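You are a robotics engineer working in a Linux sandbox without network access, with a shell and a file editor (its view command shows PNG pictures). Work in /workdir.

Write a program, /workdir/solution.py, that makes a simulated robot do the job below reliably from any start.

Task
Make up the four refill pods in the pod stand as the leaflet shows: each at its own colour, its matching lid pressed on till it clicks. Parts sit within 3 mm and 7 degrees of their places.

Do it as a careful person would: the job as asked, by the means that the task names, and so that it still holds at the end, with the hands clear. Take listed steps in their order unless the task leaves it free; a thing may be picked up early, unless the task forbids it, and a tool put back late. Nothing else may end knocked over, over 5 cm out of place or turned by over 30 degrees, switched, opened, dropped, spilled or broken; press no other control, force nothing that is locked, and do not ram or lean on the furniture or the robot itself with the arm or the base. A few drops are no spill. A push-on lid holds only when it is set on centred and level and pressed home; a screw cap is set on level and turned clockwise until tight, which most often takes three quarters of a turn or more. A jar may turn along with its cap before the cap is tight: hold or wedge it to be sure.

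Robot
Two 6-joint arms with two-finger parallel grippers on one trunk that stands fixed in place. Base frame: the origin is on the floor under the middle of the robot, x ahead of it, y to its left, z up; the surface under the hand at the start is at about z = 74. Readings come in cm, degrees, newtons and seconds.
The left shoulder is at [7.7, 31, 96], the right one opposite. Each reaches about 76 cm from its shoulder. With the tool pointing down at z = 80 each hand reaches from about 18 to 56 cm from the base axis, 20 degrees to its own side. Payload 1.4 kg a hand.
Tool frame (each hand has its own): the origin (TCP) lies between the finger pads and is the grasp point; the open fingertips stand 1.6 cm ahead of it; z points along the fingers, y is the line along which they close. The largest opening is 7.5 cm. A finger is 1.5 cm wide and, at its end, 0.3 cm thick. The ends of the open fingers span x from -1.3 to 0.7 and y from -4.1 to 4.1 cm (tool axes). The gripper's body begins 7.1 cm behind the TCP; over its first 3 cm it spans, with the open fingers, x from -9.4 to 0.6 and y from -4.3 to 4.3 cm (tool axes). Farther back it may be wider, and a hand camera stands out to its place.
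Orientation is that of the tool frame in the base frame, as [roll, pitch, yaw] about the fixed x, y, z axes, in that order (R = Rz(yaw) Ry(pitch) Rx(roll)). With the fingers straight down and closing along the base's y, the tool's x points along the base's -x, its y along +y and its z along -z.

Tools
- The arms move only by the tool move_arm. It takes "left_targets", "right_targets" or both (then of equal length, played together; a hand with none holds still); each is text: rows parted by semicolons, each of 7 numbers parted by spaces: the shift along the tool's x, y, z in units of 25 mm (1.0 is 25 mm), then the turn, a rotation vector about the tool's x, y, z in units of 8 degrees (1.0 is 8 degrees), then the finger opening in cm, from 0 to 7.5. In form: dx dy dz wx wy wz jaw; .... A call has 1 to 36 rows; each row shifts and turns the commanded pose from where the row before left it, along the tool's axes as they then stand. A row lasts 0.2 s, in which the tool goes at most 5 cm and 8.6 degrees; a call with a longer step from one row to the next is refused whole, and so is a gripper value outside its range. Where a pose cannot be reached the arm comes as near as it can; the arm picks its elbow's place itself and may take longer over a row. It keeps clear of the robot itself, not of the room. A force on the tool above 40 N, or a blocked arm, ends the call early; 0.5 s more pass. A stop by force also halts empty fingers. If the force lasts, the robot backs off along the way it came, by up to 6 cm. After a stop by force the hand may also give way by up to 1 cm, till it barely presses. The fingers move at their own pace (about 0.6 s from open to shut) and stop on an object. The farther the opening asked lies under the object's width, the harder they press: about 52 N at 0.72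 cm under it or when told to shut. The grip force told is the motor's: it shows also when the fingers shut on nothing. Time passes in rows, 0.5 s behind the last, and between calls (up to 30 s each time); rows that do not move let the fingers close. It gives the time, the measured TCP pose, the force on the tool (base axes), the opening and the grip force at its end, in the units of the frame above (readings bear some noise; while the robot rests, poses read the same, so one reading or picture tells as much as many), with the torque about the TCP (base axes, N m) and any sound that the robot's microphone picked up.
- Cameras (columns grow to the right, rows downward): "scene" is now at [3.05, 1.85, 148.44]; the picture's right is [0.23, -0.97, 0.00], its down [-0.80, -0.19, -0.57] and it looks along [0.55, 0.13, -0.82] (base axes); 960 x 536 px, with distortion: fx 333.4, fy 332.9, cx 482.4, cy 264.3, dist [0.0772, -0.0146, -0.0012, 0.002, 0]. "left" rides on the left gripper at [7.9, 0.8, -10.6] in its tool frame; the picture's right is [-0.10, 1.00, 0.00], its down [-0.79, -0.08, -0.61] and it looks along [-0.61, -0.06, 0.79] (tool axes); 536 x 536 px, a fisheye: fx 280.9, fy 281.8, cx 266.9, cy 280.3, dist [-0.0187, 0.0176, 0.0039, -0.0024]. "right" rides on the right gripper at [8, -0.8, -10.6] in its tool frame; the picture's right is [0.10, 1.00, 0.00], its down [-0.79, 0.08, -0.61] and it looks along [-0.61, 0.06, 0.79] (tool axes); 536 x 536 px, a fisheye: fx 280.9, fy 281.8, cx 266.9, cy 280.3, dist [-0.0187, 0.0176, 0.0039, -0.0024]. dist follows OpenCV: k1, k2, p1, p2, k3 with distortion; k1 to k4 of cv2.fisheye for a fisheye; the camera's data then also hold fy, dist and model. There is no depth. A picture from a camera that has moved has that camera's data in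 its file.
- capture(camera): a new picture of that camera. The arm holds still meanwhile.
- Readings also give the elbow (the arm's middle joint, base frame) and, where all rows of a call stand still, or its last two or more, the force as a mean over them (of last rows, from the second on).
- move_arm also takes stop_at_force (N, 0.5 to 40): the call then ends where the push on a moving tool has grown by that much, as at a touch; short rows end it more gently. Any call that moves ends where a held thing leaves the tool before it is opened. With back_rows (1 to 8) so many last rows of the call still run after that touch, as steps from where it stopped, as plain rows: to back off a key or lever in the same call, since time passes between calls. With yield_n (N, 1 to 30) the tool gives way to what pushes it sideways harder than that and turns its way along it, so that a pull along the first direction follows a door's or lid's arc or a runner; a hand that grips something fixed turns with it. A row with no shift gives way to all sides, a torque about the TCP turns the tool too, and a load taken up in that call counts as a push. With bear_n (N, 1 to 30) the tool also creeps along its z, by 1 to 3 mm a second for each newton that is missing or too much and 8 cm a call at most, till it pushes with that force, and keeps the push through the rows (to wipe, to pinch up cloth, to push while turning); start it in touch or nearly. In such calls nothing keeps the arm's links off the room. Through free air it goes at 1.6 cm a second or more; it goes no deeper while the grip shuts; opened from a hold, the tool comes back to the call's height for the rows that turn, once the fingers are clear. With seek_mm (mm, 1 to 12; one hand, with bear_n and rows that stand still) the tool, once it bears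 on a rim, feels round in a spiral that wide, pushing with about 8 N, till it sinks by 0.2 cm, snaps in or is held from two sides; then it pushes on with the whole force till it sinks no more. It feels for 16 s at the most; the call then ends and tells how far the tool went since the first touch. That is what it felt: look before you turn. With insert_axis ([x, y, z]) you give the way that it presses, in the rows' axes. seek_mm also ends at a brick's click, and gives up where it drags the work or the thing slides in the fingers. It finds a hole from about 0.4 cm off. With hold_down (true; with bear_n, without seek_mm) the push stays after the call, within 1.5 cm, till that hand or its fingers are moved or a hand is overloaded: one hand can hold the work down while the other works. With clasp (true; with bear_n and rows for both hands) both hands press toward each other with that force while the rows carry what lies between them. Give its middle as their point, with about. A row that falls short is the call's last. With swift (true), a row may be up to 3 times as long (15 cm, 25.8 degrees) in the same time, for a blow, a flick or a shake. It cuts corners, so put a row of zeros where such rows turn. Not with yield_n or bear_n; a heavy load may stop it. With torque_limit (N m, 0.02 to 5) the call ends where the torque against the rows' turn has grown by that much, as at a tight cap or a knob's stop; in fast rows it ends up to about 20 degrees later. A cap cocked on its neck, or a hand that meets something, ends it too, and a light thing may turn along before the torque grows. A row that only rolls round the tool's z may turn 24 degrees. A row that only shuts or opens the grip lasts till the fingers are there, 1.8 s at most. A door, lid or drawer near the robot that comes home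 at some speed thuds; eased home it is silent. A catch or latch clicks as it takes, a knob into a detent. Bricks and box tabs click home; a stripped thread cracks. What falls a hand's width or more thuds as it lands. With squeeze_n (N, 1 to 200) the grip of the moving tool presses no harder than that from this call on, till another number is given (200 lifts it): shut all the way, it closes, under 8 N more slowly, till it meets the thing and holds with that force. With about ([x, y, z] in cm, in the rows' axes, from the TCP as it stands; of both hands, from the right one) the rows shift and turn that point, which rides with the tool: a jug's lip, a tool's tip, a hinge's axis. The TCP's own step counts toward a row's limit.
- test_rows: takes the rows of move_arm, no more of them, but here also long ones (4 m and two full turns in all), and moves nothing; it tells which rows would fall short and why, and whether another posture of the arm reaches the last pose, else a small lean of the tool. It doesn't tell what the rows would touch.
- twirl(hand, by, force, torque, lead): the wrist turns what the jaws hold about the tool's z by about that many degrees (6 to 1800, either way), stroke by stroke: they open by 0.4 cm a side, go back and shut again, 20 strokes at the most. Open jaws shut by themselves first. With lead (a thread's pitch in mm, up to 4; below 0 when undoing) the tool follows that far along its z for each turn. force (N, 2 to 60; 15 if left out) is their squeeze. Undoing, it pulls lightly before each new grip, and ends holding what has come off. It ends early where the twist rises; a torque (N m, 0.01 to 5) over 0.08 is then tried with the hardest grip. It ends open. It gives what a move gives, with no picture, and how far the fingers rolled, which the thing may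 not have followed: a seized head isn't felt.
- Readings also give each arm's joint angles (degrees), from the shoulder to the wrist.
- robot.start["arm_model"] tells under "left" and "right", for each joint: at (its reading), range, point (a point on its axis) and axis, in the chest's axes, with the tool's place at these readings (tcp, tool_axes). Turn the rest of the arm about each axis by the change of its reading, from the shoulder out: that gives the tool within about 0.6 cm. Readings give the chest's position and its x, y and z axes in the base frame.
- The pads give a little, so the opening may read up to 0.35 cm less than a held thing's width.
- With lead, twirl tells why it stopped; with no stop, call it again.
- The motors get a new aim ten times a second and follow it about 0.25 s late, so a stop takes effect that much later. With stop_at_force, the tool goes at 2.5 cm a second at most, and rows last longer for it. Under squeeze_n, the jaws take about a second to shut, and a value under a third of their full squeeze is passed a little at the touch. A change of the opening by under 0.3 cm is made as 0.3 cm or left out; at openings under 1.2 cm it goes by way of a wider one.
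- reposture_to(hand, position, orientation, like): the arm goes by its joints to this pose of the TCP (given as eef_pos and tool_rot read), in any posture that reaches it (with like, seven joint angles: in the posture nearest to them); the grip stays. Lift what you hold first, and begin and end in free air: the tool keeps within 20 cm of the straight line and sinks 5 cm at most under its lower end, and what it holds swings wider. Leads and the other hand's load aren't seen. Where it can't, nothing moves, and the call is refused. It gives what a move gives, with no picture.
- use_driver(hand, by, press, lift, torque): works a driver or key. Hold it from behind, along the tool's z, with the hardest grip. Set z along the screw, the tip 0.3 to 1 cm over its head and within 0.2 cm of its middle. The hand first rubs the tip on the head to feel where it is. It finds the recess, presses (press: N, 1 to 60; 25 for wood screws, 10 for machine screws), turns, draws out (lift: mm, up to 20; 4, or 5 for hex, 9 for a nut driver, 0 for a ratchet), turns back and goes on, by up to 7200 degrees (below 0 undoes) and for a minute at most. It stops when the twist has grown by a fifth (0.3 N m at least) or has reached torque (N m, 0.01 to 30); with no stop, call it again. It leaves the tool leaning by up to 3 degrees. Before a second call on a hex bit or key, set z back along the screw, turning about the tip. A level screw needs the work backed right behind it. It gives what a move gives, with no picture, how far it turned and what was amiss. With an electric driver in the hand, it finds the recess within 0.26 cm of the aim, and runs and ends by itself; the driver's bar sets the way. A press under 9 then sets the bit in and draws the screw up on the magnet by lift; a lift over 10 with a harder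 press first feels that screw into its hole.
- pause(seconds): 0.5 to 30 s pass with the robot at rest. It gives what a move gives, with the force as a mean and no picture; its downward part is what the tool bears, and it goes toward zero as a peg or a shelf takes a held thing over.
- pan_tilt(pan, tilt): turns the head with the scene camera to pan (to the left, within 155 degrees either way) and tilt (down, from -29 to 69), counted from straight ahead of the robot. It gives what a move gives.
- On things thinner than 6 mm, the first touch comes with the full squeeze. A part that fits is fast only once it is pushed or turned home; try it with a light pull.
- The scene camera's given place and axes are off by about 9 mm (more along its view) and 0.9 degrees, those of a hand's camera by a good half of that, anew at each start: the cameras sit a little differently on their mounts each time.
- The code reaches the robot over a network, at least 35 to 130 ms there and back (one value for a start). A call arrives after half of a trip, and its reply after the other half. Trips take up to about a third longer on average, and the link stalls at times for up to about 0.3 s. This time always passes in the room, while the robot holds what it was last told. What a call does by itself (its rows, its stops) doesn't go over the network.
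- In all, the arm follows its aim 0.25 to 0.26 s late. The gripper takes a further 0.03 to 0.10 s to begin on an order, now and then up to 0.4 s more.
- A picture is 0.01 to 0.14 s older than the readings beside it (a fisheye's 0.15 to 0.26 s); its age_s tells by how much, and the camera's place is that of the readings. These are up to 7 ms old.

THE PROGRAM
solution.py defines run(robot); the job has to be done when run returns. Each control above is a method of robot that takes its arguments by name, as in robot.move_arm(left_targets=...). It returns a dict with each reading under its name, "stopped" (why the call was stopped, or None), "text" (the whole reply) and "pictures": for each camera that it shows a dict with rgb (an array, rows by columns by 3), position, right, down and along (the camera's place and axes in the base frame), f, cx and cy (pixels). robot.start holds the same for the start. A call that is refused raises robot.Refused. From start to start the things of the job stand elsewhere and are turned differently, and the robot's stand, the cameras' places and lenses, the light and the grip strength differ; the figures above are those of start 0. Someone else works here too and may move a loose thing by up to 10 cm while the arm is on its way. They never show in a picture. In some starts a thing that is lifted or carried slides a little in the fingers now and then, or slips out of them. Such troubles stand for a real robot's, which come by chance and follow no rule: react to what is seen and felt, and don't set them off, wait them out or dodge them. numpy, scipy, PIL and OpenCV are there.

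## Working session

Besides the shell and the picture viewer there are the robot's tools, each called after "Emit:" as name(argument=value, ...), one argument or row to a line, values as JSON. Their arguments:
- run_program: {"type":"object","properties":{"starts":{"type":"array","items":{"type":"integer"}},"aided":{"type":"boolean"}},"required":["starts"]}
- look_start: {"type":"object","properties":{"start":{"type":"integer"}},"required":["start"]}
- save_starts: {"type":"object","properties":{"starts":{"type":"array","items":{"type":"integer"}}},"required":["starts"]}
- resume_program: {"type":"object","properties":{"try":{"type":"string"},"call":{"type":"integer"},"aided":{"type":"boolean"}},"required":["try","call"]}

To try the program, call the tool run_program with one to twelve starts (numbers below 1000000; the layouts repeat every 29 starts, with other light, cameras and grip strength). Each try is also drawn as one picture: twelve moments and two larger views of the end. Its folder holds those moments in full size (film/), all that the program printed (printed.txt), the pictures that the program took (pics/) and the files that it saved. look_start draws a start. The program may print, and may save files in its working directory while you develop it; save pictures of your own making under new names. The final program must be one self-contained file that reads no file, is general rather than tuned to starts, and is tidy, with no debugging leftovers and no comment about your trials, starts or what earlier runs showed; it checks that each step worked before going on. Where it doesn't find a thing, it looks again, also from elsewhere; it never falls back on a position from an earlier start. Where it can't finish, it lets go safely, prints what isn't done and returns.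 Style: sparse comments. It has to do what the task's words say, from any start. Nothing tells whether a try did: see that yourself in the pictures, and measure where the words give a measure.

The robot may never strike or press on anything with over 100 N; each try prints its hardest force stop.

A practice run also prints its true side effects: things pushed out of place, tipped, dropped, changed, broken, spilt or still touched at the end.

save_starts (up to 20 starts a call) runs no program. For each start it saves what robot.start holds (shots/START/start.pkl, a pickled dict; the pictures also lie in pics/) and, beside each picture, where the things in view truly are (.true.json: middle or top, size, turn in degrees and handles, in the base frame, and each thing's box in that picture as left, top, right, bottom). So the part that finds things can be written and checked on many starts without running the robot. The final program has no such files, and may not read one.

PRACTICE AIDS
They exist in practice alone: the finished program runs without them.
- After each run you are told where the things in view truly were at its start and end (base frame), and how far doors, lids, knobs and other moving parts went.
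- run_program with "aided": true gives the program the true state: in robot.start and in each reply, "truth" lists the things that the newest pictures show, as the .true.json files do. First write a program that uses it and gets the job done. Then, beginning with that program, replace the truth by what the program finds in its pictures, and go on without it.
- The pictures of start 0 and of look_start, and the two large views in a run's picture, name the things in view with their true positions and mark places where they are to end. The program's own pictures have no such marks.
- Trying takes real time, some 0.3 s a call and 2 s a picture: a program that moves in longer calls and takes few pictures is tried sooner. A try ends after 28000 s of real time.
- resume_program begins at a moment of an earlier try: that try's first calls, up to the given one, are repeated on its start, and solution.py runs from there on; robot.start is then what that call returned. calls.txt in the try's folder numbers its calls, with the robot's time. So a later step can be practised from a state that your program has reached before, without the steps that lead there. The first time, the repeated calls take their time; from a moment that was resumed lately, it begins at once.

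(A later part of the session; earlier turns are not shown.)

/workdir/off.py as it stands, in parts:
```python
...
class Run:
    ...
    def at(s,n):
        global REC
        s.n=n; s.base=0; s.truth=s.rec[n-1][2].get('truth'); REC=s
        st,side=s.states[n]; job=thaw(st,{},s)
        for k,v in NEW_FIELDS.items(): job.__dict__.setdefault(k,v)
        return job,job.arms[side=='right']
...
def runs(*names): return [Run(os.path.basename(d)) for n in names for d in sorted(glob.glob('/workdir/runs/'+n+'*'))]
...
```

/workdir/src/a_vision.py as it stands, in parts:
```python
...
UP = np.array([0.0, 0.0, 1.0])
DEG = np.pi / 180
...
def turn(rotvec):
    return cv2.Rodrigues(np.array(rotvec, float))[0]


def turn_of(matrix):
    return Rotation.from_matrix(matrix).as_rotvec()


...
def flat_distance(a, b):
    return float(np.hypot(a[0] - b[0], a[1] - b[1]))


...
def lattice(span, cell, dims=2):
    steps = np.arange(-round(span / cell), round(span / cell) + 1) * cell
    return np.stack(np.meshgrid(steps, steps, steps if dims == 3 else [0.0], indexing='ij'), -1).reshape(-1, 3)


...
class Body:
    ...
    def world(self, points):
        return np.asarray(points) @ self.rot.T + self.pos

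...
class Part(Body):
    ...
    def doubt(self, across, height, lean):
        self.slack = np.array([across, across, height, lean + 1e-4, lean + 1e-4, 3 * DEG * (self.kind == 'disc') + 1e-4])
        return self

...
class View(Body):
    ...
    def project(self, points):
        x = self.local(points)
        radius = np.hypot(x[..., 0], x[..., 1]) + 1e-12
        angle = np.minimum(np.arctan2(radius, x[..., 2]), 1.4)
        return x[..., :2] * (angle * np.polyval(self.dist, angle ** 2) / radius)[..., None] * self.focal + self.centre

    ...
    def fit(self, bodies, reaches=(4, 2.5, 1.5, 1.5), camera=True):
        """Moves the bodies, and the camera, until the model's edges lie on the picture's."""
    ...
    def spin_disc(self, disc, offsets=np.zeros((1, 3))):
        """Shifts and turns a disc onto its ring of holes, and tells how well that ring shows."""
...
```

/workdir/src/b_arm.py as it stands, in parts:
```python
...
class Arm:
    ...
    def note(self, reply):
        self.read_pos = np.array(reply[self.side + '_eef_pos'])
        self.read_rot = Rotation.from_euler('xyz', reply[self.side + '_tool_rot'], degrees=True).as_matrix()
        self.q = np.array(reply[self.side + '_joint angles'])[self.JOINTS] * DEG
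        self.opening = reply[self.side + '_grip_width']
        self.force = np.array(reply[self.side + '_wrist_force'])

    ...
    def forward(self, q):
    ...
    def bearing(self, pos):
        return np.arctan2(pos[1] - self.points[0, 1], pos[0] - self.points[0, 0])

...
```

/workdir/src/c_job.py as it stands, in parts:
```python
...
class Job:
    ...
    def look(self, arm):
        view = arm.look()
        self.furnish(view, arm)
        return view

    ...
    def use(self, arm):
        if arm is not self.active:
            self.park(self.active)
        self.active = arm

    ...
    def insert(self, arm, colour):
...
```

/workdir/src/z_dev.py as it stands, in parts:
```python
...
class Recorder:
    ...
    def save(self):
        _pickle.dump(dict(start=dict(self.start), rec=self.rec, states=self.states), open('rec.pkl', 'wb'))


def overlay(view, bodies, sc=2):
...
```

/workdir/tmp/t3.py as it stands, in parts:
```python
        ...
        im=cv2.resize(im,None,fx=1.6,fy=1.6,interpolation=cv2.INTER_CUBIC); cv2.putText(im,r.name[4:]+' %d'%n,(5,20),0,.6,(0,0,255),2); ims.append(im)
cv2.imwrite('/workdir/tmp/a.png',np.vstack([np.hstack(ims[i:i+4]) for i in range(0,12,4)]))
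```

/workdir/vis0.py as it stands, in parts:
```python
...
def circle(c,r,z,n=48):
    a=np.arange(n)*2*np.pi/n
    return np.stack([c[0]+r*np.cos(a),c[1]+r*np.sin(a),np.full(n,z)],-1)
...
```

```bash
cd /workdir; cat > tmp/t6.py <<'E'
import sys; sys.path.insert(0,'/workdir')
from off import *
r=Run(sys.argv[1]); a,b=int(sys.argv[2]),int(sys.argv[3])
prev=None
for n in range(a,b+1):
    name,k,s=r.rec[n-1]
    if name!='move_arm':
        print(n,name,[(t['name'][-6:],t['centre'],t['tilt']) for t in s.get('truth',[]) if prev is not None and flat_distance(t['centre'],prev)<4]); continue
    side='left' if 'left_targets' in k else 'right'
    rows=np.array([[float(x) for x in row.split()] for row in k[side+'_targets'].split(';')])
    R=Rotation.from_euler('xyz',s[side+'_tool_rot'],degrees=True).as_matrix()
    p=np.array(s[side+'_eef_pos'])
    print(n,len(rows),'cmd',R@rows[:,:3].sum(0)*2.5,'got',p-prev if prev is not None else '', 'pos',p,'F',s[side+'_wrist_force'],'w',s[side+'_grip_width'],s['stopped'] or '')
    prev=p
E
python3 tmp/t6.py 010_start10 71 90; grep -h settle runs/010*/debug.txt | tr -d '[]' | awk '{print $3,$4,$5,$7,$8,$9}' | python3 -c "
import sys,numpy as np
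a=np.loadtxt(sys.stdin); np.set_printoptions(precision=2,suppress=True)
a=a[(a[:,5]<9)&(a[:,2]>-.4)]
print(len(a)); print('lat',np.percentile(np.hypot(a[:,0],a[:,1]),[50,75,90,97,100])); print('z',np.percentile(a[:,2],[0,3,25,50,75,90,97,100])); print('Fz',np.percentile(a[:,5],[0,3,25,50,75,90,97,100])); print('Fxy',np.percentile(np.hypot(a[:,3],a[:,4]),[50,75,90,97,100]))"
```

```text
71 2 cmd [0. 0. 0.] got  pos [52.24 55.16 79.6 ] F [0.6, 0.1, -0.3] w 3.67 
72 23 cmd [-22.57 -47.02   6.43] got [  4.73 -54.43   6.38] pos [56.97  0.73 85.98] F [-2.7, 1.7, -0.1] w 3.67 
73 capture [('basket', [57.5, 1.4, 82.6], 1), ('od cup', [57.3, 1.6, 77.7], 0)]
74 2 cmd [-0.22  0.16 -0.92] got [-0.42  0.39 -1.48] pos [56.55  1.12 84.5 ] F [2.6, -2.4, 0.0] w 3.67 
75 2 cmd [ 0.24 -0.24  0.57] got [ 0.53 -0.35  1.09] pos [57.08  0.77 85.59] F [-2.7, 1.5, 0.1] w 3.67 
76 4 cmd [-0.31  0.12 -1.43] got [-0.59  0.19 -1.84] pos [56.49  0.96 83.75] F [2.9, -2.6, -0.8] w 3.67 
77 2 cmd [ 0.3  -0.09  0.38] got [ 0.47 -0.2   0.78] pos [56.96  0.76 84.53] F [-4.6, 2.2, 0.1] w 3.67 
78 4 cmd [ 0.01 -0.    4.  ] got [0.   0.03 3.93] pos [56.96  0.79 88.46] F [-2.8, 1.7, -1.1] w 3.67 
79 2 cmd [-0.19  0.09 -2.62] got [-0.4   0.27 -2.98] pos [56.56  1.06 85.48] F [2.9, -1.3, -0.2] w 3.67 
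80 capture [('basket', [57.0, 1.8, 82.0], 1), ('od cup', [57.2, 1.6, 77.7], 0)]
81 2 cmd [ 0.29 -0.17 -0.33] got [ 0.37 -0.21  0.1 ] pos [56.93  0.85 85.58] F [-2.6, 0.8, 0.4] w 3.67 
82 2 cmd [-0.13  0.06 -0.41] got [-0.18  0.02 -0.65] pos [56.75  0.87 84.93] F [0.9, -0.7, -0.5] w 3.67 
83 3 cmd [ 0.05  0.03 -0.71] got [ 0.11  0.01 -0.55] pos [56.86  0.88 84.38] F [-0.2, -0.2, -0.2] w 3.67 
84 3 cmd [-0.06  0.02 -1.1 ] got [-0.12  0.02 -1.14] pos [56.74  0.9  83.24] F [1.3, -1.2, 0.9] w 3.67 
85 3 cmd [ 0.07 -0.   -0.91] got [ 0.06  0.01 -0.95] pos [56.8   0.91 82.29] F [-1.3, 1.2, 0.5] w 3.67 
86 2 cmd [0. 0. 0.] got [ 0.11 -0.02  0.06] pos [56.91  0.89 82.35] F [-0.2, 0.6, 0.5] w 4.87 
87 4 cmd [0.  0.  3.7] got [ 0.1  -0.02  3.31] pos [57.01  0.87 85.66] F [-0.2, -0.1, -0.5] w 4.87 
88 capture [('basket', [57.3, 1.6, 78.2], 0), ('od cup', [57.2, 1.6, 77.7], 0)]
89 16 cmd [-17.75  33.86  -0.69] got [-3.79 38.71 -3.25] pos [53.22 39.58 82.41] F [0.1, -0.1, -0.5] w 5.17 
90 capture [('basket', [53.0, 39.5, 76.3], 0)]
614
lat [0.06 0.1  0.16 0.21 0.37]
z [-0.36 -0.15 -0.04  0.01  0.08  0.17  0.3   0.86]
Fz [-1.5  -0.9   0.1   0.5   0.9   2.1   6.56  8.9 ]
Fxy [0.94 1.69 2.57 3.38 5.1 ]
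```

```bash
cd /workdir; cat > tmp/t7.py <<'E'
import sys; sys.path.insert(0,'/workdir')
from off import *
import matplotlib; matplotlib.use('Agg'); import matplotlib.pyplot as plt
D=[]
for r in runs('010'):
    job,_=r.at(min(r.states)); arms={a.side:a for a in job.arms}; last={s:r.start for s in arms}
    for n,(name,k,s) in enumerate(r.rec,1):
        if name!='move_arm': continue
        side='left' if 'left_targets' in k else 'right'; a=arms[side]
        rows=np.array([[float(x) for x in row.split()] for row in k[side+'_targets'].split(';')])
        p0=last[side]; last[side]=s
        R=Rotation.from_euler('xyz',p0[side+'_tool_rot'],degrees=True).as_matrix()
        q0=np.array(p0[side+'_joint angles'])[a.JOINTS]*DEG; q1=np.array(s[side+'_joint angles'])[a.JOINTS]*DEG
        c=np.r_[R@rows[:,:3].sum(0)*2.5,R@rows[:,3:6].sum(0)*8*DEG]
        if 0<np.linalg.norm(c[:3])<1.6 and abs(s[side+'_wrist_force'][2])<4 and abs(p0[side+'_wrist_force'][2])<4:
            J=a.forward(q0)[2]; dq=np.linalg.solve(J,c)
            got=np.array(s[side+'_eef_pos'])-p0[side+'_eef_pos']
            D.append(np.r_[dq/DEG,(q1-q0)/DEG,len(rows),flat_distance(s[side+'_eef_pos'],a.points[0]),c[:3],got,int(r.name[9:])*2+(side=='left')])
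D=np.array(D); print(D.shape)
f,ax=plt.subplots(3,3,figsize=(15,12)); ax=ax.ravel()
for j in range(6):
    ax[j].scatter(D[:,j],D[:,6+j]-D[:,j],c=D[:,13],s=6); ax[j].set_xlim(-3,3); ax[j].set_ylim(-1.5,1.5); ax[j].grid(); ax[j].set_title('joint %d'%j)
for j in range(3):
    ax[6+j].scatter(D[:,14+j],D[:,17+j]-D[:,14+j],c=D[:,13],s=6); ax[6+j].grid()
plt.tight_layout(); plt.savefig('/workdir/tmp/a.png',dpi=90)
E
python3 tmp/t7.py
```

```text
Traceback (most recent call last):
  File "/workdir/tmp/t7.py", line 3, in <module>
    import matplotlib; matplotlib.use('Agg'); import matplotlib.pyplot as plt
    ^^^^^^^^^^^^^^^^^
ModuleNotFoundError: No module named 'matplotlib'
```

View /workdir/tmp/a.png

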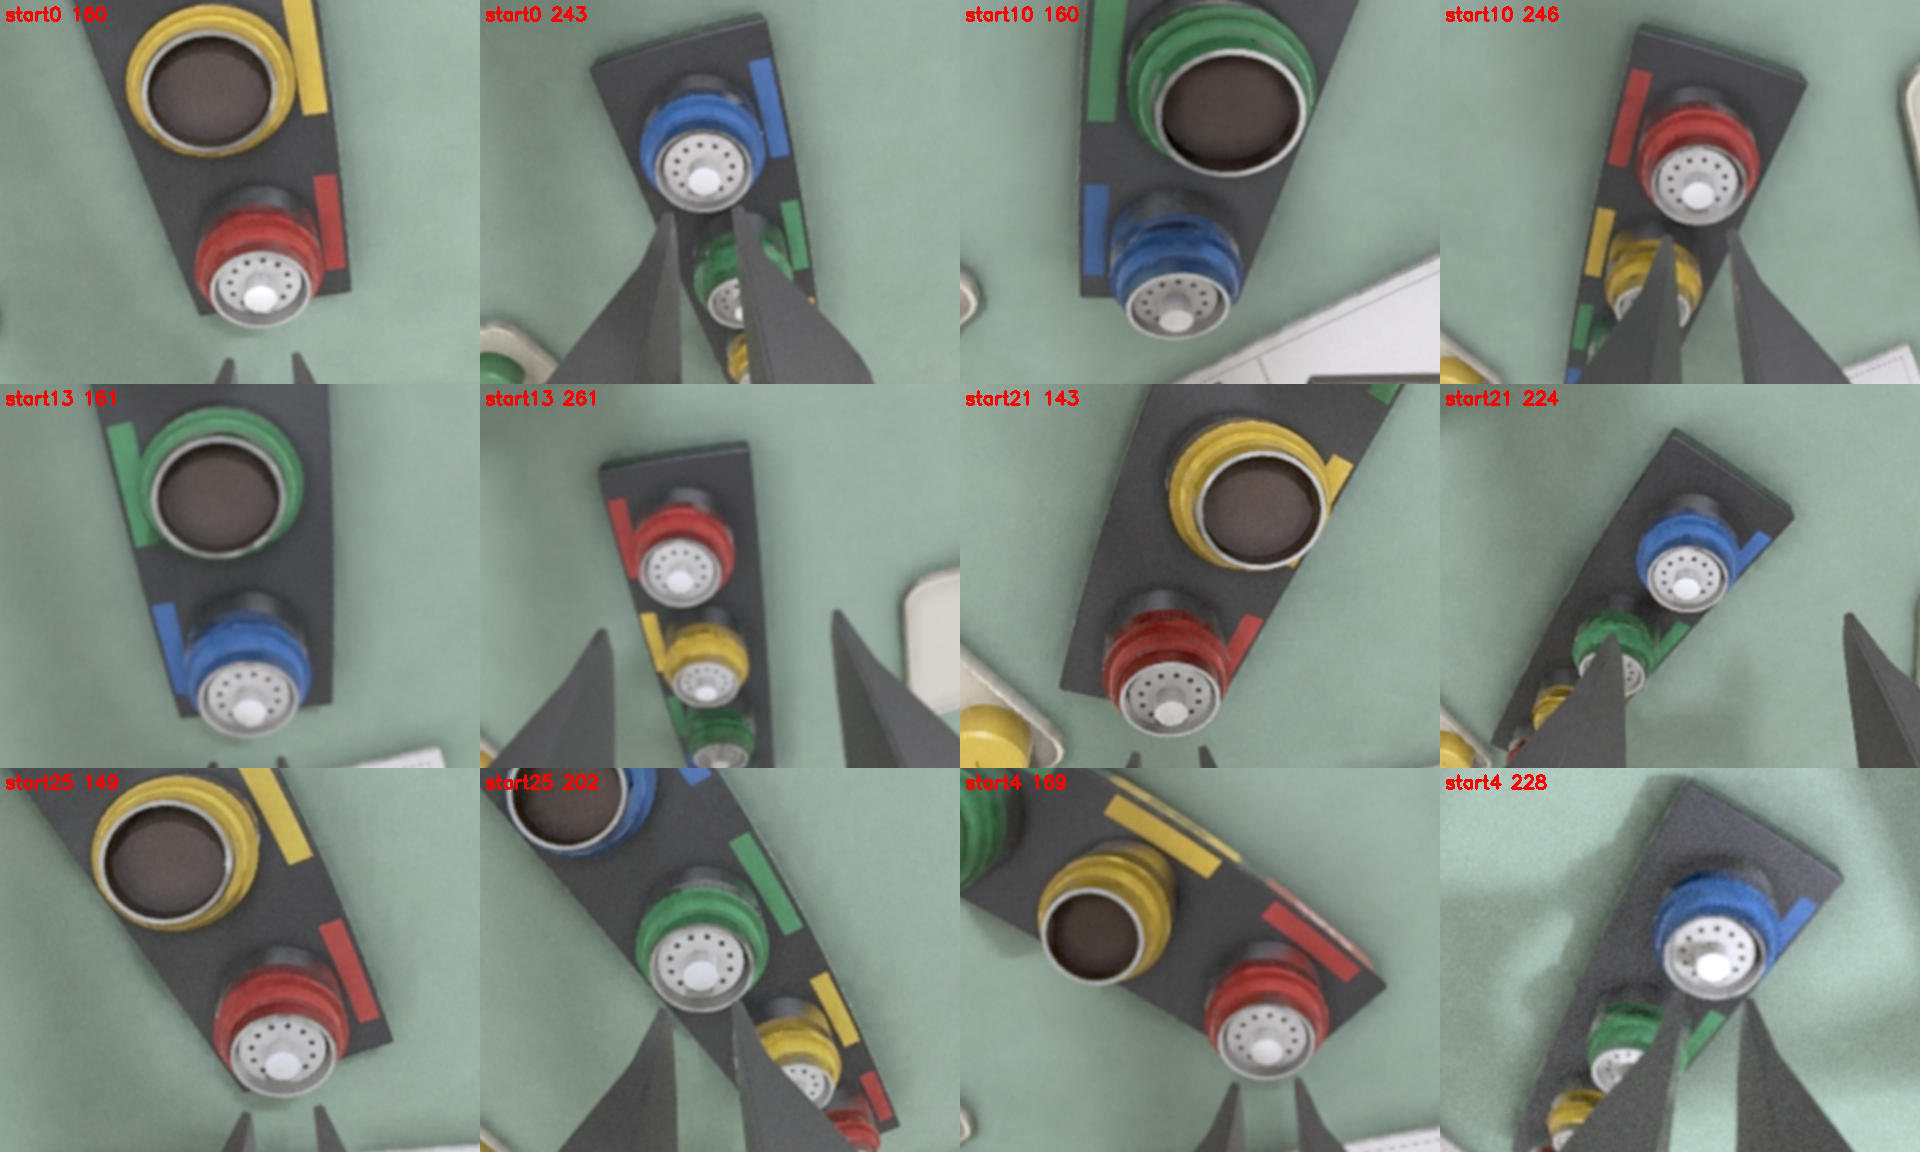

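```bash
cd /workdir; python3 - <<'E'
s=open('tmp/t7.py').read()
s=s.replace("import matplotlib; matplotlib.use('Agg'); import matplotlib.pyplot as plt\n","")
s=s[:s.index("f,ax=")]+'''np.save('/workdir/tmp/D.npy',D)
def sc(x,y,c,xl,yl,t):
    im=np.full((330,500,3),255,np.uint8); cv2.line(im,(250,0),(250,330),(200,)*3); cv2.line(im,(0,165),(500,165),(200,)*3)
    for a,b,k in zip(x,y,c): cv2.circle(im,(int(250+250*a/xl),int(165-165*b/yl)),2,(255-int(255*k),0,int(255*k)),-1)
    cv2.putText(im,'%s x+-%g y+-%g'%(t,xl,yl),(5,15),0,.5,(0,0,0)); cv2.rectangle(im,(0,0),(499,329),(0,0,0)); return im
c=np.clip((D[:,13]-25)/35,0,1)
ims=[sc(D[:,j],D[:,6+j]-D[:,j],c,3,1.5,'joint %d'%j) for j in range(6)]+[sc(D[:,14+j],D[:,17+j]-D[:,14+j],c,1.6,.8,'xyz'[j]) for j in range(3)]
cv2.imwrite('/workdir/tmp/a.png',np.vstack([np.hstack(ims[i:i+3]) for i in (0,3,6)]))
'''
open('tmp/t7.py','w').write(s)
E
python3 tmp/t7.py
```

```text
(659, 21)
```

View /workdir/tmp/a.png

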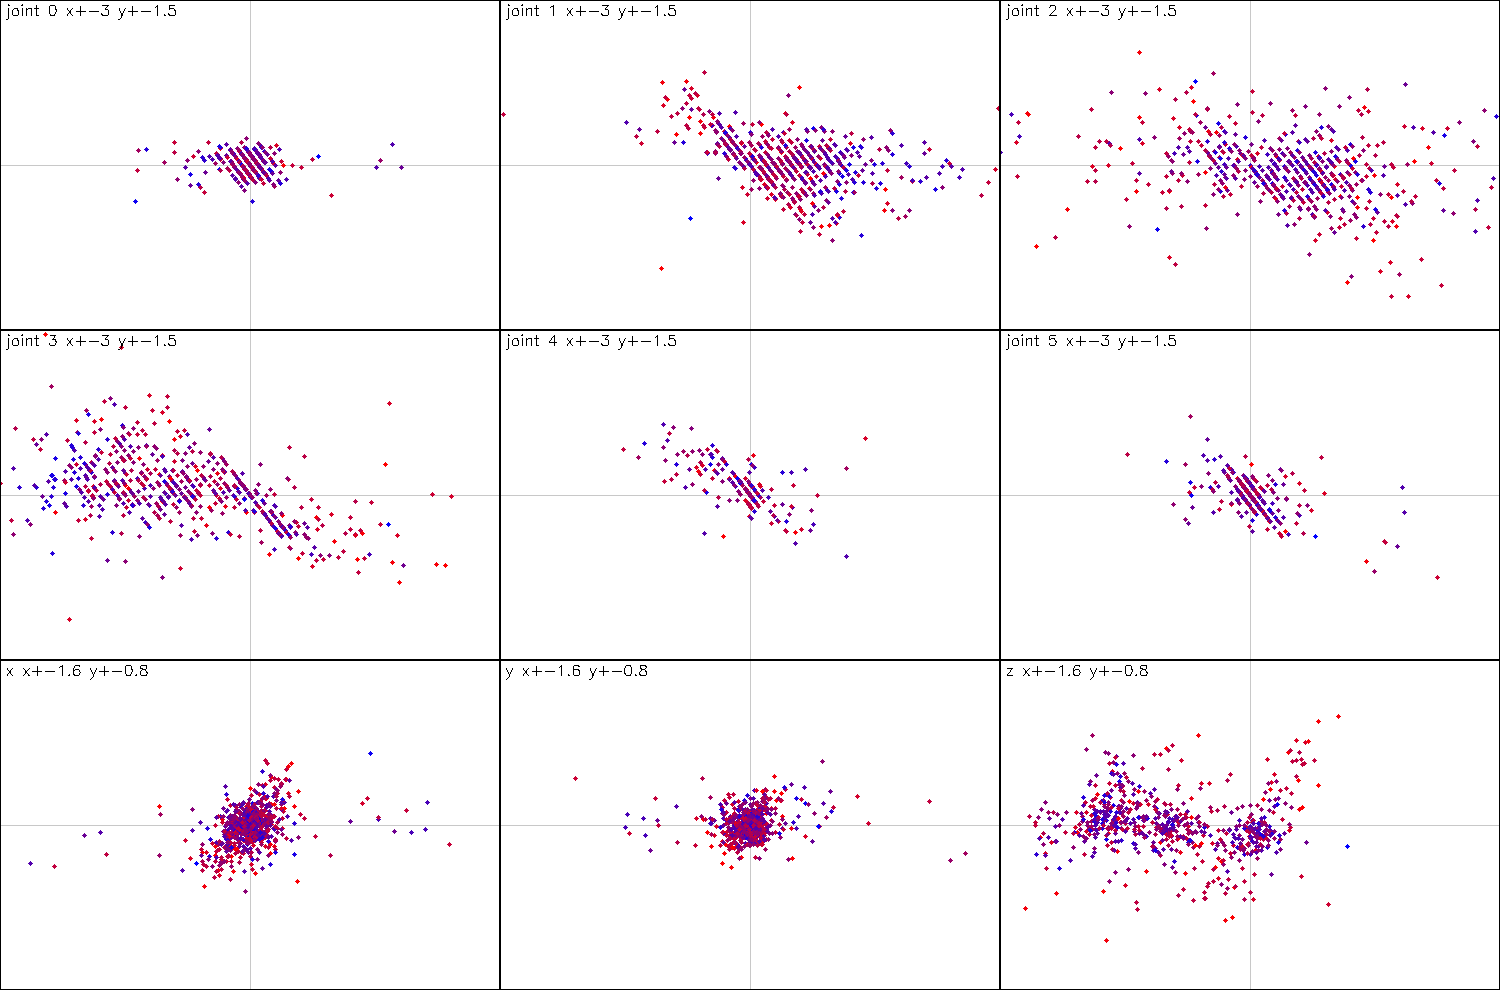

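```bash
cd /workdir; cat > tmp/t8.py <<'E'
import sys; sys.path.insert(0,'/workdir')
from off import *
# track commanded pose (assume it persists) and compare with the reading in joint space
for r in runs('010_start10','010_start21','010_start4'):
    job,_=r.at(min(r.states)); arms={a.side:a for a in job.arms}
    def pose(s,side): return np.array(s[side+'_eef_pos']),Rotation.from_euler('xyz',s[side+'_tool_rot'],degrees=True).as_matrix()
    cmd={s:pose(r.start,s) for s in arms}; out=[]
    for n,(name,k,s) in enumerate(r.rec,1):
        if name!='move_arm': continue
        side='left' if 'left_targets' in k else 'right'; a=arms[side]
        rows=np.array([[float(x) for x in row.split()] for row in k[side+'_targets'].split(';')])
        p,R=cmd[side]
        for row in rows: p=p+R@row[:3]*2.5; R=R@turn(row[3:6]*8*DEG)
        cmd[side]=p,R; p1,R1=pose(s,side)
        q=np.array(s[side+'_joint angles'])[a.JOINTS]*DEG; J=a.forward(q)[2]
        d=np.linalg.solve(J,np.r_[p-p1,turn_of(R@R1.T)])/DEG
        tau=J.T@np.r_[np.array(s[side+'_wrist_force'])/100,s[side+'_moment']]
        if side=='left': out.append(np.r_[n,d,tau])
    out=np.array(out); print(r.name)
    for o in out[40:62] if '10' in r.name[4:] else out[::25]: print(int(o[0]),o[1:7],o[7:])
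    print('corr',[round(np.corrcoef(np.diff(out[:,1+j]),np.diff(out[:,7+j]))[0,1],2) for j in range(6)])
E
python3 tmp/t8.py
```

```text
010_start10
52 [ 0.07  0.26 -0.2   0.05 -0.16  0.31] [-0.27 -0.1   0.06  0.13  0.11 -0.05]
54 [ 0.15 -0.27 -0.01 -0.07  0.27  0.14] [-0.14  0.03 -0.43 -0.41  0.04  0.02]
56 [ 0.08 -0.    0.23 -0.47  0.33 -0.1 ] [ 0.15  0.15  0.23  0.15 -0.08 -0.01]
57 [ 0.05  0.03  0.2  -0.38  0.28 -0.22] [ 0.03 -0.02  0.16  0.14 -0.02  0.01]
58 [ 0.08 -0.03  0.07 -0.16 -0.01 -0.1 ] [-0.27 -0.16 -0.04  0.05  0.09 -0.03]
59 [ 0.1   0.02  0.24 -0.38 -0.06 -0.34] [ 0.11 -0.47 -0.26  0.03 -0.05  0.04]
61 [ 0.07 -0.16  0.23 -0.44 -0.2  -0.1 ] [-0.25 -0.21  0.02  0.12  0.13 -0.02]
62 [ 0.11 -0.09  0.19 -0.37 -0.19 -0.06] [-0.33  0.05  0.13  0.11  0.17 -0.07]
63 [ 0.11 -0.09  0.34 -0.62 -0.19 -0.06] [-0.13  0.02  0.08  0.07  0.04  0.03]
64 [ 0.2  -0.1   0.25 -0.52  0.01 -0.07] [-0.12 -0.02  0.03  0.05  0.07  0.  ]
65 [ 0.23 -0.42 -0.    0.15  0.01 -0.03] [-0.01 -0.26 -0.5  -0.3   0.01  0.01]
67 [-0.03  0.1   0.14 -0.58 -0.15  0.42] [-0.6   0.02  0.68  0.58  0.19 -0.05]
69 [-0.07  0.14  0.05 -0.33 -0.09  0.3 ] [ 0.46 -0.12  0.34  0.34 -0.17  0.01]
70 [-0.02  0.09  0.03 -0.38 -0.12  0.26] [ 0.51  0.16  0.11  0.04 -0.2   0.02]
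71 [ 0.01 -0.12  0.44 -0.48 -0.06  0.03] [ 0.06  0.05 -0.11 -0.11 -0.04  0.06]
72 [ 0.09 -0.57  1.37 -0.58  0.04 -0.3 ] [-0.11  0.36  0.77  0.72  0.07  0.  ]
74 [ 0.12 -1.25  1.78 -1.5  -0.13 -0.22] [ 0.41 -0.38 -0.85 -0.78 -0.09  0.06]
75 [ 0.15 -0.72  1.59 -0.74 -0.19 -0.21] [ 0.03  0.24  0.67  0.67 -0.02 -0.  ]
76 [ 0.08 -0.94  1.4  -1.23 -0.19 -0.18] [ 0.45 -0.02 -0.72 -0.81 -0.12  0.04]
77 [ 0.07 -0.3   0.78 -0.35 -0.18 -0.19] [ 0.22  0.5   1.21  1.12 -0.05  0.01]
78 [ 0.09 -0.51  1.06 -0.52 -0.17 -0.17] [-0.08  0.86  1.05  0.83  0.03  0.03]
79 [ 0.11 -0.34  0.14 -0.41 -0.24 -0.04] [-0.19 -0.19 -0.68 -0.68  0.03  0.01]
corr [np.float64(-0.0), np.float64(-0.29), np.float64(-0.28), np.float64(0.21), np.float64(-0.0), np.float64(-0.16)]
010_start21
1 [ 0.03  0.17 -0.23 -0.34  0.33  0.16] [-0.01  0.26  0.76  0.57 -0.05  0.04]
36 [-0.03  0.24 -0.33  0.29  0.23  0.26] [-0.2  -0.22  0.15  0.26  0.07  0.  ]
68 [-0.    0.47 -0.07 -0.51  0.11  0.1 ] [ 0.27 -0.16  0.06  0.14 -0.04  0.01]
98 [ 0.15  0.73 -0.21 -0.32  0.54  0.87] [-0.06  0.1   0.13  0.06  0.02  0.  ]
133 [-0.05  1.19 -1.1   0.    0.57  0.4 ] [-0.02  0.   -0.02 -0.01  0.02 -0.02]
188 [-0.18  0.99 -0.56 -0.27  0.64  0.23] [ 0.07 -0.33 -0.26 -0.07 -0.02 -0.01]
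245 [ 0.01  1.4  -1.32  0.12  0.25  0.77] [0.1  0.07 0.21 0.21 0.   0.  ]
286 [-0.21  1.08  0.03 -1.14  0.05  0.28] [ 0.12 -2.63 -1.02  0.53 -0.05  0.01]
343 [-0.25  0.71 -0.1  -0.8   0.41  0.46] [-0.02  0.02  0.14  0.12  0.02 -0.03]
corr [np.float64(0.04), np.float64(-0.46), np.float64(-0.15), np.float64(-0.09), np.float64(0.01), np.float64(-0.08)]
010_start4
1 [-0.13  0.58 -0.66  0.08  0.4  -0.  ] [ 0.07  0.12  0.7   0.61 -0.05  0.03]
33 [ 0.05 -0.53 -0.02  0.3  -0.13  0.01] [ 0.11  0.14 -0.04 -0.13 -0.02  0.05]
66 [-0.12 -0.09  0.62 -0.51  0.28  0.16] [-0.12 -0.83 -0.5  -0.1   0.03 -0.01]
95 [-0.08 -0.15  0.75 -1.05  0.09  0.06] [ 0.03  0.35  0.65  0.46 -0.   -0.01]
127 [-0.13  0.09  0.21 -0.37 -0.25 -0.17] [ 0.18 -0.13 -0.14 -0.04 -0.08  0.  ]
185 [-0.28  0.39 -0.1  -0.11  0.3  -0.  ] [-0.09  0.3   0.67  0.38  0.    0.04]
260 [-0.03  0.   -0.26  0.26  0.31 -0.07] [ 0.19  0.25  0.2   0.07 -0.05 -0.01]
302 [ 0.01  0.66  0.42 -0.9   0.12 -0.21] [ 0.38 -5.06 -3.26 -0.4  -0.15  0.05]
corr [np.float64(0.03), np.float64(-0.38), np.float64(-0.15), np.float64(0.01), np.float64(-0.12), np.float64(-0.07)]
```

```bash
cd /workdir; cat > tmp/t9.py <<'E'
import sys; sys.path.insert(0,'/workdir')
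from off import *
D=[]
for r in runs('010'):
    job,_=r.at(min(r.states)); arms={a.side:a for a in job.arms}; last={s:r.start for s in arms}; pc={s:np.zeros(3) for s in arms}
    for n,(name,k,s) in enumerate(r.rec,1):
        if name!='move_arm': continue
        side='left' if 'left_targets' in k else 'right'; a=arms[side]
        rows=np.array([[float(x) for x in row.split()] for row in k[side+'_targets'].split(';')])
        p0=last[side]; last[side]=s
        R=Rotation.from_euler('xyz',p0[side+'_tool_rot'],degrees=True).as_matrix()
        c=R@rows[:,:3].sum(0)*2.5; rot=np.abs(rows[:,3:6]).sum()
        got=np.array(s[side+'_eef_pos'])-p0[side+'_eef_pos']
        B=turn(UP*a.bearing(s[side+'_eef_pos']))
        if 0<np.linalg.norm(c)<1.6 and abs(s[side+'_wrist_force'][2])<4 and abs(p0[side+'_wrist_force'][2])<4:
            D.append(np.r_[flat_distance(s[side+'_eef_pos'],a.points[0]),rot>1e-3,c@B,got@B,np.array(p0[side+'_wrist_force'])@B,len(rows)])
D=np.array(D)
for lo,hi in ((0,40),(40,48),(48,70)):
    for name,sel in (('small',(np.linalg.norm(D[:,2:5],axis=1)<.55)&(D[:,1]==0)),('step',(np.linalg.norm(D[:,2:5],axis=1)>.55)&(D[:,1]==0)),('rot',D[:,1]==1)):
        d=D[sel&(D[:,0]>lo)&(D[:,0]<hi)]
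        X=np.c_[d[:,2:5],np.ones(len(d))]; M=np.linalg.lstsq(X,d[:,5:8],rcond=None)[0]
        X2=np.c_[X,d[:,8:11]]; M2=np.linalg.lstsq(X2,d[:,5:8],rcond=None)[0]
        print(lo,name,len(d),'raw',(d[:,5:8]-d[:,2:5]).std(0),'fit',(d[:,5:8]-X@M).std(0),'withF',(d[:,5:8]-X2@M2).std(0),'M',M.T.round(2).tolist(),'F',M2[4:].T.round(2).tolist())
E
python3 tmp/t9.py
```

```text
0 small 82 raw [0.08 0.03 0.05] fit [0.07 0.03 0.05] withF [0.07 0.03 0.05] M [[1.16, 0.13, 0.07, 0.02], [0.03, 0.87, -0.0, 0.0], [0.12, 0.1, 0.94, -0.04]] F [[-0.02, 0.02, -0.0], [0.01, -0.0, 0.0], [-0.0, -0.0, -0.01]]
0 step 86 raw [0.07 0.05 0.1 ] fit [0.07 0.05 0.1 ] withF [0.06 0.05 0.08] M [[0.96, -0.29, -0.01, -0.03], [-0.1, 1.13, 0.03, 0.03], [0.21, 0.07, 1.0, 0.06]] F [[-0.02, -0.01, -0.02], [-0.0, -0.01, 0.01], [0.03, 0.01, -0.08]]
0 rot 47 raw [0.11 0.07 0.09] fit [0.1  0.06 0.08] withF [0.09 0.06 0.07] M [[1.1, 0.03, 0.0, -0.03], [-0.01, 1.06, 0.01, 0.03], [0.03, 0.09, 0.99, -0.07]] F [[-0.05, -0.03, -0.04], [-0.01, 0.01, 0.0], [-0.02, 0.01, -0.04]]
40 small 98 raw [0.09 0.04 0.09] fit [0.07 0.04 0.07] withF [0.07 0.04 0.06] M [[1.42, 0.11, 0.12, 0.02], [0.04, 0.91, -0.01, -0.01], [0.48, 0.07, 0.95, -0.03]] F [[-0.0, -0.0, -0.01], [0.0, -0.0, 0.0], [0.01, -0.02, -0.03]]
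40 step 76 raw [0.07 0.05 0.12] fit [0.07 0.05 0.11] withF [0.07 0.05 0.09] M [[0.8, 0.07, -0.0, -0.01], [-0.12, 0.84, 0.02, 0.02], [0.07, -0.02, 0.86, -0.04]] F [[-0.0, 0.03, 0.02], [0.0, 0.01, -0.01], [0.02, -0.01, -0.09]]
40 rot 29 raw [0.09 0.1  0.11] fit [0.08 0.09 0.09] withF [0.07 0.09 0.08] M [[1.18, -0.02, -0.05, -0.07], [-0.23, 0.9, 0.14, 0.14], [0.28, -0.01, 0.75, -0.26]] F [[-0.03, 0.0, 0.08], [0.0, 0.0, -0.01], [-0.03, 0.02, 0.05]]
48 small 121 raw [0.15 0.04 0.2 ] fit [0.09 0.04 0.13] withF [0.09 0.04 0.12] M [[1.58, 0.03, 0.15, 0.02], [-0.0, 0.95, 0.02, 0.01], [0.97, 0.13, 1.07, -0.02]] F [[0.0, -0.04, 0.01], [0.0, 0.01, -0.02], [0.02, -0.06, -0.04]]
48 step 74 raw [0.09 0.04 0.16] fit [0.08 0.04 0.12] withF [0.07 0.04 0.11] M [[1.21, 0.12, 0.13, 0.09], [0.02, 0.95, 0.01, 0.0], [0.52, 0.2, 1.15, 0.18]] F [[0.01, -0.0, 0.01], [0.0, 0.01, -0.01], [0.02, -0.02, -0.08]]
48 rot 46 raw [0.12 0.08 0.21] fit [0.09 0.07 0.18] withF [0.09 0.07 0.15] M [[1.14, -0.07, 0.08, -0.03], [-0.02, 0.97, 0.04, 0.05], [0.22, -0.11, 0.94, -0.11]] F [[0.02, -0.0, 0.01], [-0.0, 0.01, 0.0], [0.05, 0.02, -0.09]]
```

```bash
cd /workdir; cat > tmp/held.py <<'E'
import sys,re,glob,numpy as np
np.set_printoptions(precision=2,suppress=True)
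for d in sorted(sum([glob.glob('/workdir/runs/'+a+'*') for a in sys.argv[1:]],[])):
    L=open(d+'/debug.txt').read().split('\n'); out=[]; last=None
    H={}
    for l in L:
        m=re.match(r'#(\d+) held (.*?) \[(.*?)\] lean \[(.*?)\] m (\S+) (\d+) moved \[(.*?)\] ?(TRUE.*)?',l)
        if m: H.setdefault(int(m[1]),[]).append((m[2],np.array(m[3].split(),float),np.array(m[4].split(),float),float(m[5]),np.array(m[7].split(),float),m[8] or ''))
    print(d[14:])
    for n,h in H.items():
        t=re.search(r'tilt (\d+)',h[0][5]); t=int(t[1]) if t else -1
        if h[0][3]<.62 or t>2 or np.linalg.norm(h[0][4])>.3: print('  ',n,h[0][0],' | '.join('m%.2f mv%s lean%s z%.2f'%(x[3],x[4],x[2],x[1][2]) for x in h),h[0][5][5:])
E
python3 tmp/held.py 010
```

```text
010_start0
   223 disc m0.59 mv[-0.01  0.05  0.05] lean[ 0.03 -0.03] z79.02 | m0.66 mv[-0.09 -0.09  0.29] lean[-3.1   0.01] z79.26 [31.8, 7.9] [78.7, 79.9] tilt 0
   321 green lid m0.58 mv[ 0.03  0.09 -0.03] lean[ 0.32 -0.32] z78.84 | m0.68 mv[ 0.07  0.15 -0.12] lean[ 0.23 -0.44] z78.75 [31.7, 7.8] [78.6, 81.0] tilt 0
   333 green lid m0.58 mv[ 0.03  0.   -0.07] lean[-1.06  0.43] z81.64 | m0.66 mv[ 0.34 -0.1  -0.39] lean[-3.68  1.46] z81.33 [44.5, 20.4] [81.6, 84.1] tilt 1
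010_start10
   26 green cup m0.55 mv[ 0.01 -0.   -0.07] lean[ 0.08 -0.95] z78.57 | m0.59 mv[ 0.2  -0.12 -0.25] lean[-0.82 -0.07] z78.38 [51.7, 7.0] [78.6, 82.2] tilt 1
   152 disc m0.53 mv[-0.06  0.02 -0.02] lean[-0.2   0.72] z81.20 | m0.60 mv[-0.24  0.15  0.14] lean[-0.87  1.06] z81.35 [57.4, 1.8] [81.2, 82.5] tilt 0
   300 green lid m0.61 mv[ 0.03 -0.01 -0.02] lean[ 0.24 -0.23] z81.18 | m0.62 mv[ 0.08 -0.03 -0.07] lean[-0.17 -0.2 ] z81.13 [51.6, 7.0] [81.1, 83.6] tilt 1
010_start13
   27 blue cup m0.59 mv[-0.03  0.02  0.03] lean[ 0.79 -0.54] z78.26 | m0.63 mv[-0.07  0.03  0.06] lean[ 0.89 -0.38] z78.29 [56.6, 19.2] [78.2, 81.8] tilt 1
   41 green cup m0.58 mv[ 0.16 -0.05  0.07] lean[-0.39 -0.77] z78.74 | m0.69 mv[ 0.36 -0.1  -0.14] lean[-1.77 -0.74] z78.53 [49.3, 20.7] [78.8, 82.4] tilt 1
   69 red cup m0.60 mv[ 0.03 -0.02 -0.  ] lean[ 1.14 -0.67] z78.46 | m0.62 mv[ 0.06 -0.03 -0.04] lean[ 1.35 -0.8 ] z78.43 [33.9, 23.5] [78.5, 82.0] tilt 0
   375 green lid m0.41 mv[ 0.03 -0.02 -0.04] lean[-0.36  0.8 ] z81.53 | m0.49 mv[ 0.45 -0.13 -0.45] lean[-3.33  1.84] z81.12 [49.3, 20.5] [81.5, 83.9] tilt 1
010_start21
   151 disc m0.59 mv[0.05 0.08 0.08] lean[-0.37 -0.01] z79.01 | m0.62 mv[-0.    0.02  0.21] lean[-3.11  1.79] z79.14 [32.0, 0.1] [78.6, 79.8] tilt 1
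   205 disc m0.57 mv[-0.01  0.01  0.01] lean[-0.02 -0.24] z78.94 | m0.62 mv[-0.08 -0.12  0.22] lean[-1.89  0.44] z79.15 [31.9, 0.0] [78.6, 79.8] tilt 0
010_start25
   68 basket m0.10 mv[-0.01 -0.03 -0.03] lean[-0.67  0.17] z80.81 | m0.93 mv[ 0.19 -0.05  0.34] lean[-1.1  -0.38] z81.18 [57.7, 20.5] [81.0, 84.9] tilt 1
   262 disc m0.53 mv[-0.05 -0.11 -0.09] lean[-0.43  0.55] z81.15 | m0.60 mv[-0.13 -0.3   0.2 ] lean[-3.52 -4.14] z81.45 [34.4, 17.3] [81.2, 82.5] tilt 1
   400 green lid m0.59 mv[ 0.04 -0.01 -0.04] lean[-1.34  0.05] z81.66 | m0.58 mv[ 0.31 -0.16 -0.34] lean[-3.69  2.36] z81.37 [41.9, 18.4] [81.7, 84.1] tilt 0
010_start4
   42 green cup m0.43 mv[ 0.11 -0.06 -0.03] lean[ 0.13 -0.21] z78.34 | m0.60 mv[ 0.26 -0.2  -0.26] lean[-1.06  0.44] z78.12 [40.2, 8.3] [78.4, 81.9] tilt 0
   177 disc m0.56 mv[ 0.02 -0.02  0.05] lean[0.85 0.37] z79.11 | m0.61 mv[-0.12 -0.36  0.49] lean[-2.6   0.63] z79.56 [32.1, 15.7] [78.3, 79.6] tilt 2
   313 green lid m0.59 mv[-0.01 -0.01 -0.09] lean[-1.64  0.23] z81.56 | m0.59 mv[ 0.05  0.09 -0.18] lean[-2.47 -0.01] z81.46 [39.7, 8.1] [81.7, 84.1] tilt 1
```

```bash
cd /workdir; cat > tmp/t10.py <<'E'
import sys; sys.path.insert(0,'/workdir')
from off import *
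ims=[]
for name,n in [('010_start0',333),('010_start13',375),('010_start4',313),('010_start25',400),('010_start10',26),('010_start4',42),('010_start13',27),('010_start13',69),('010_start0',223),('010_start10',152),('010_start4',177),('010_start25',262)]:
    r=Run(name); job,arm=r.at(n); v=job.look(arm)
    p=v.held.doubt(.06,.06,.7*DEG)
    if p.kind=='disc': v.spin_disc(p,lattice(.15,.05)@v.rot.T)
    v.fit([p],(3,2,1.5,1.5),camera=False)
    sc=6 if p.kind=='disc' else 3
    im=overlay(v,[p],sc); x,y=(v.project(p.world([0,0,p.height/2]))*sc).astype(int)
    im=im[y-220:y+220,x-230:x+230].copy(); cv2.putText(im,'%s %d %.2f'%(name[4:],n,p.match),(5,20),0,.6,(0,0,255),2); ims.append(im)
cv2.imwrite('/workdir/tmp/a.png',np.vstack([np.hstack(ims[i:i+4]) for i in range(0,12,4)]))
E
python3 tmp/t10.py
```

```text
(no output)
```

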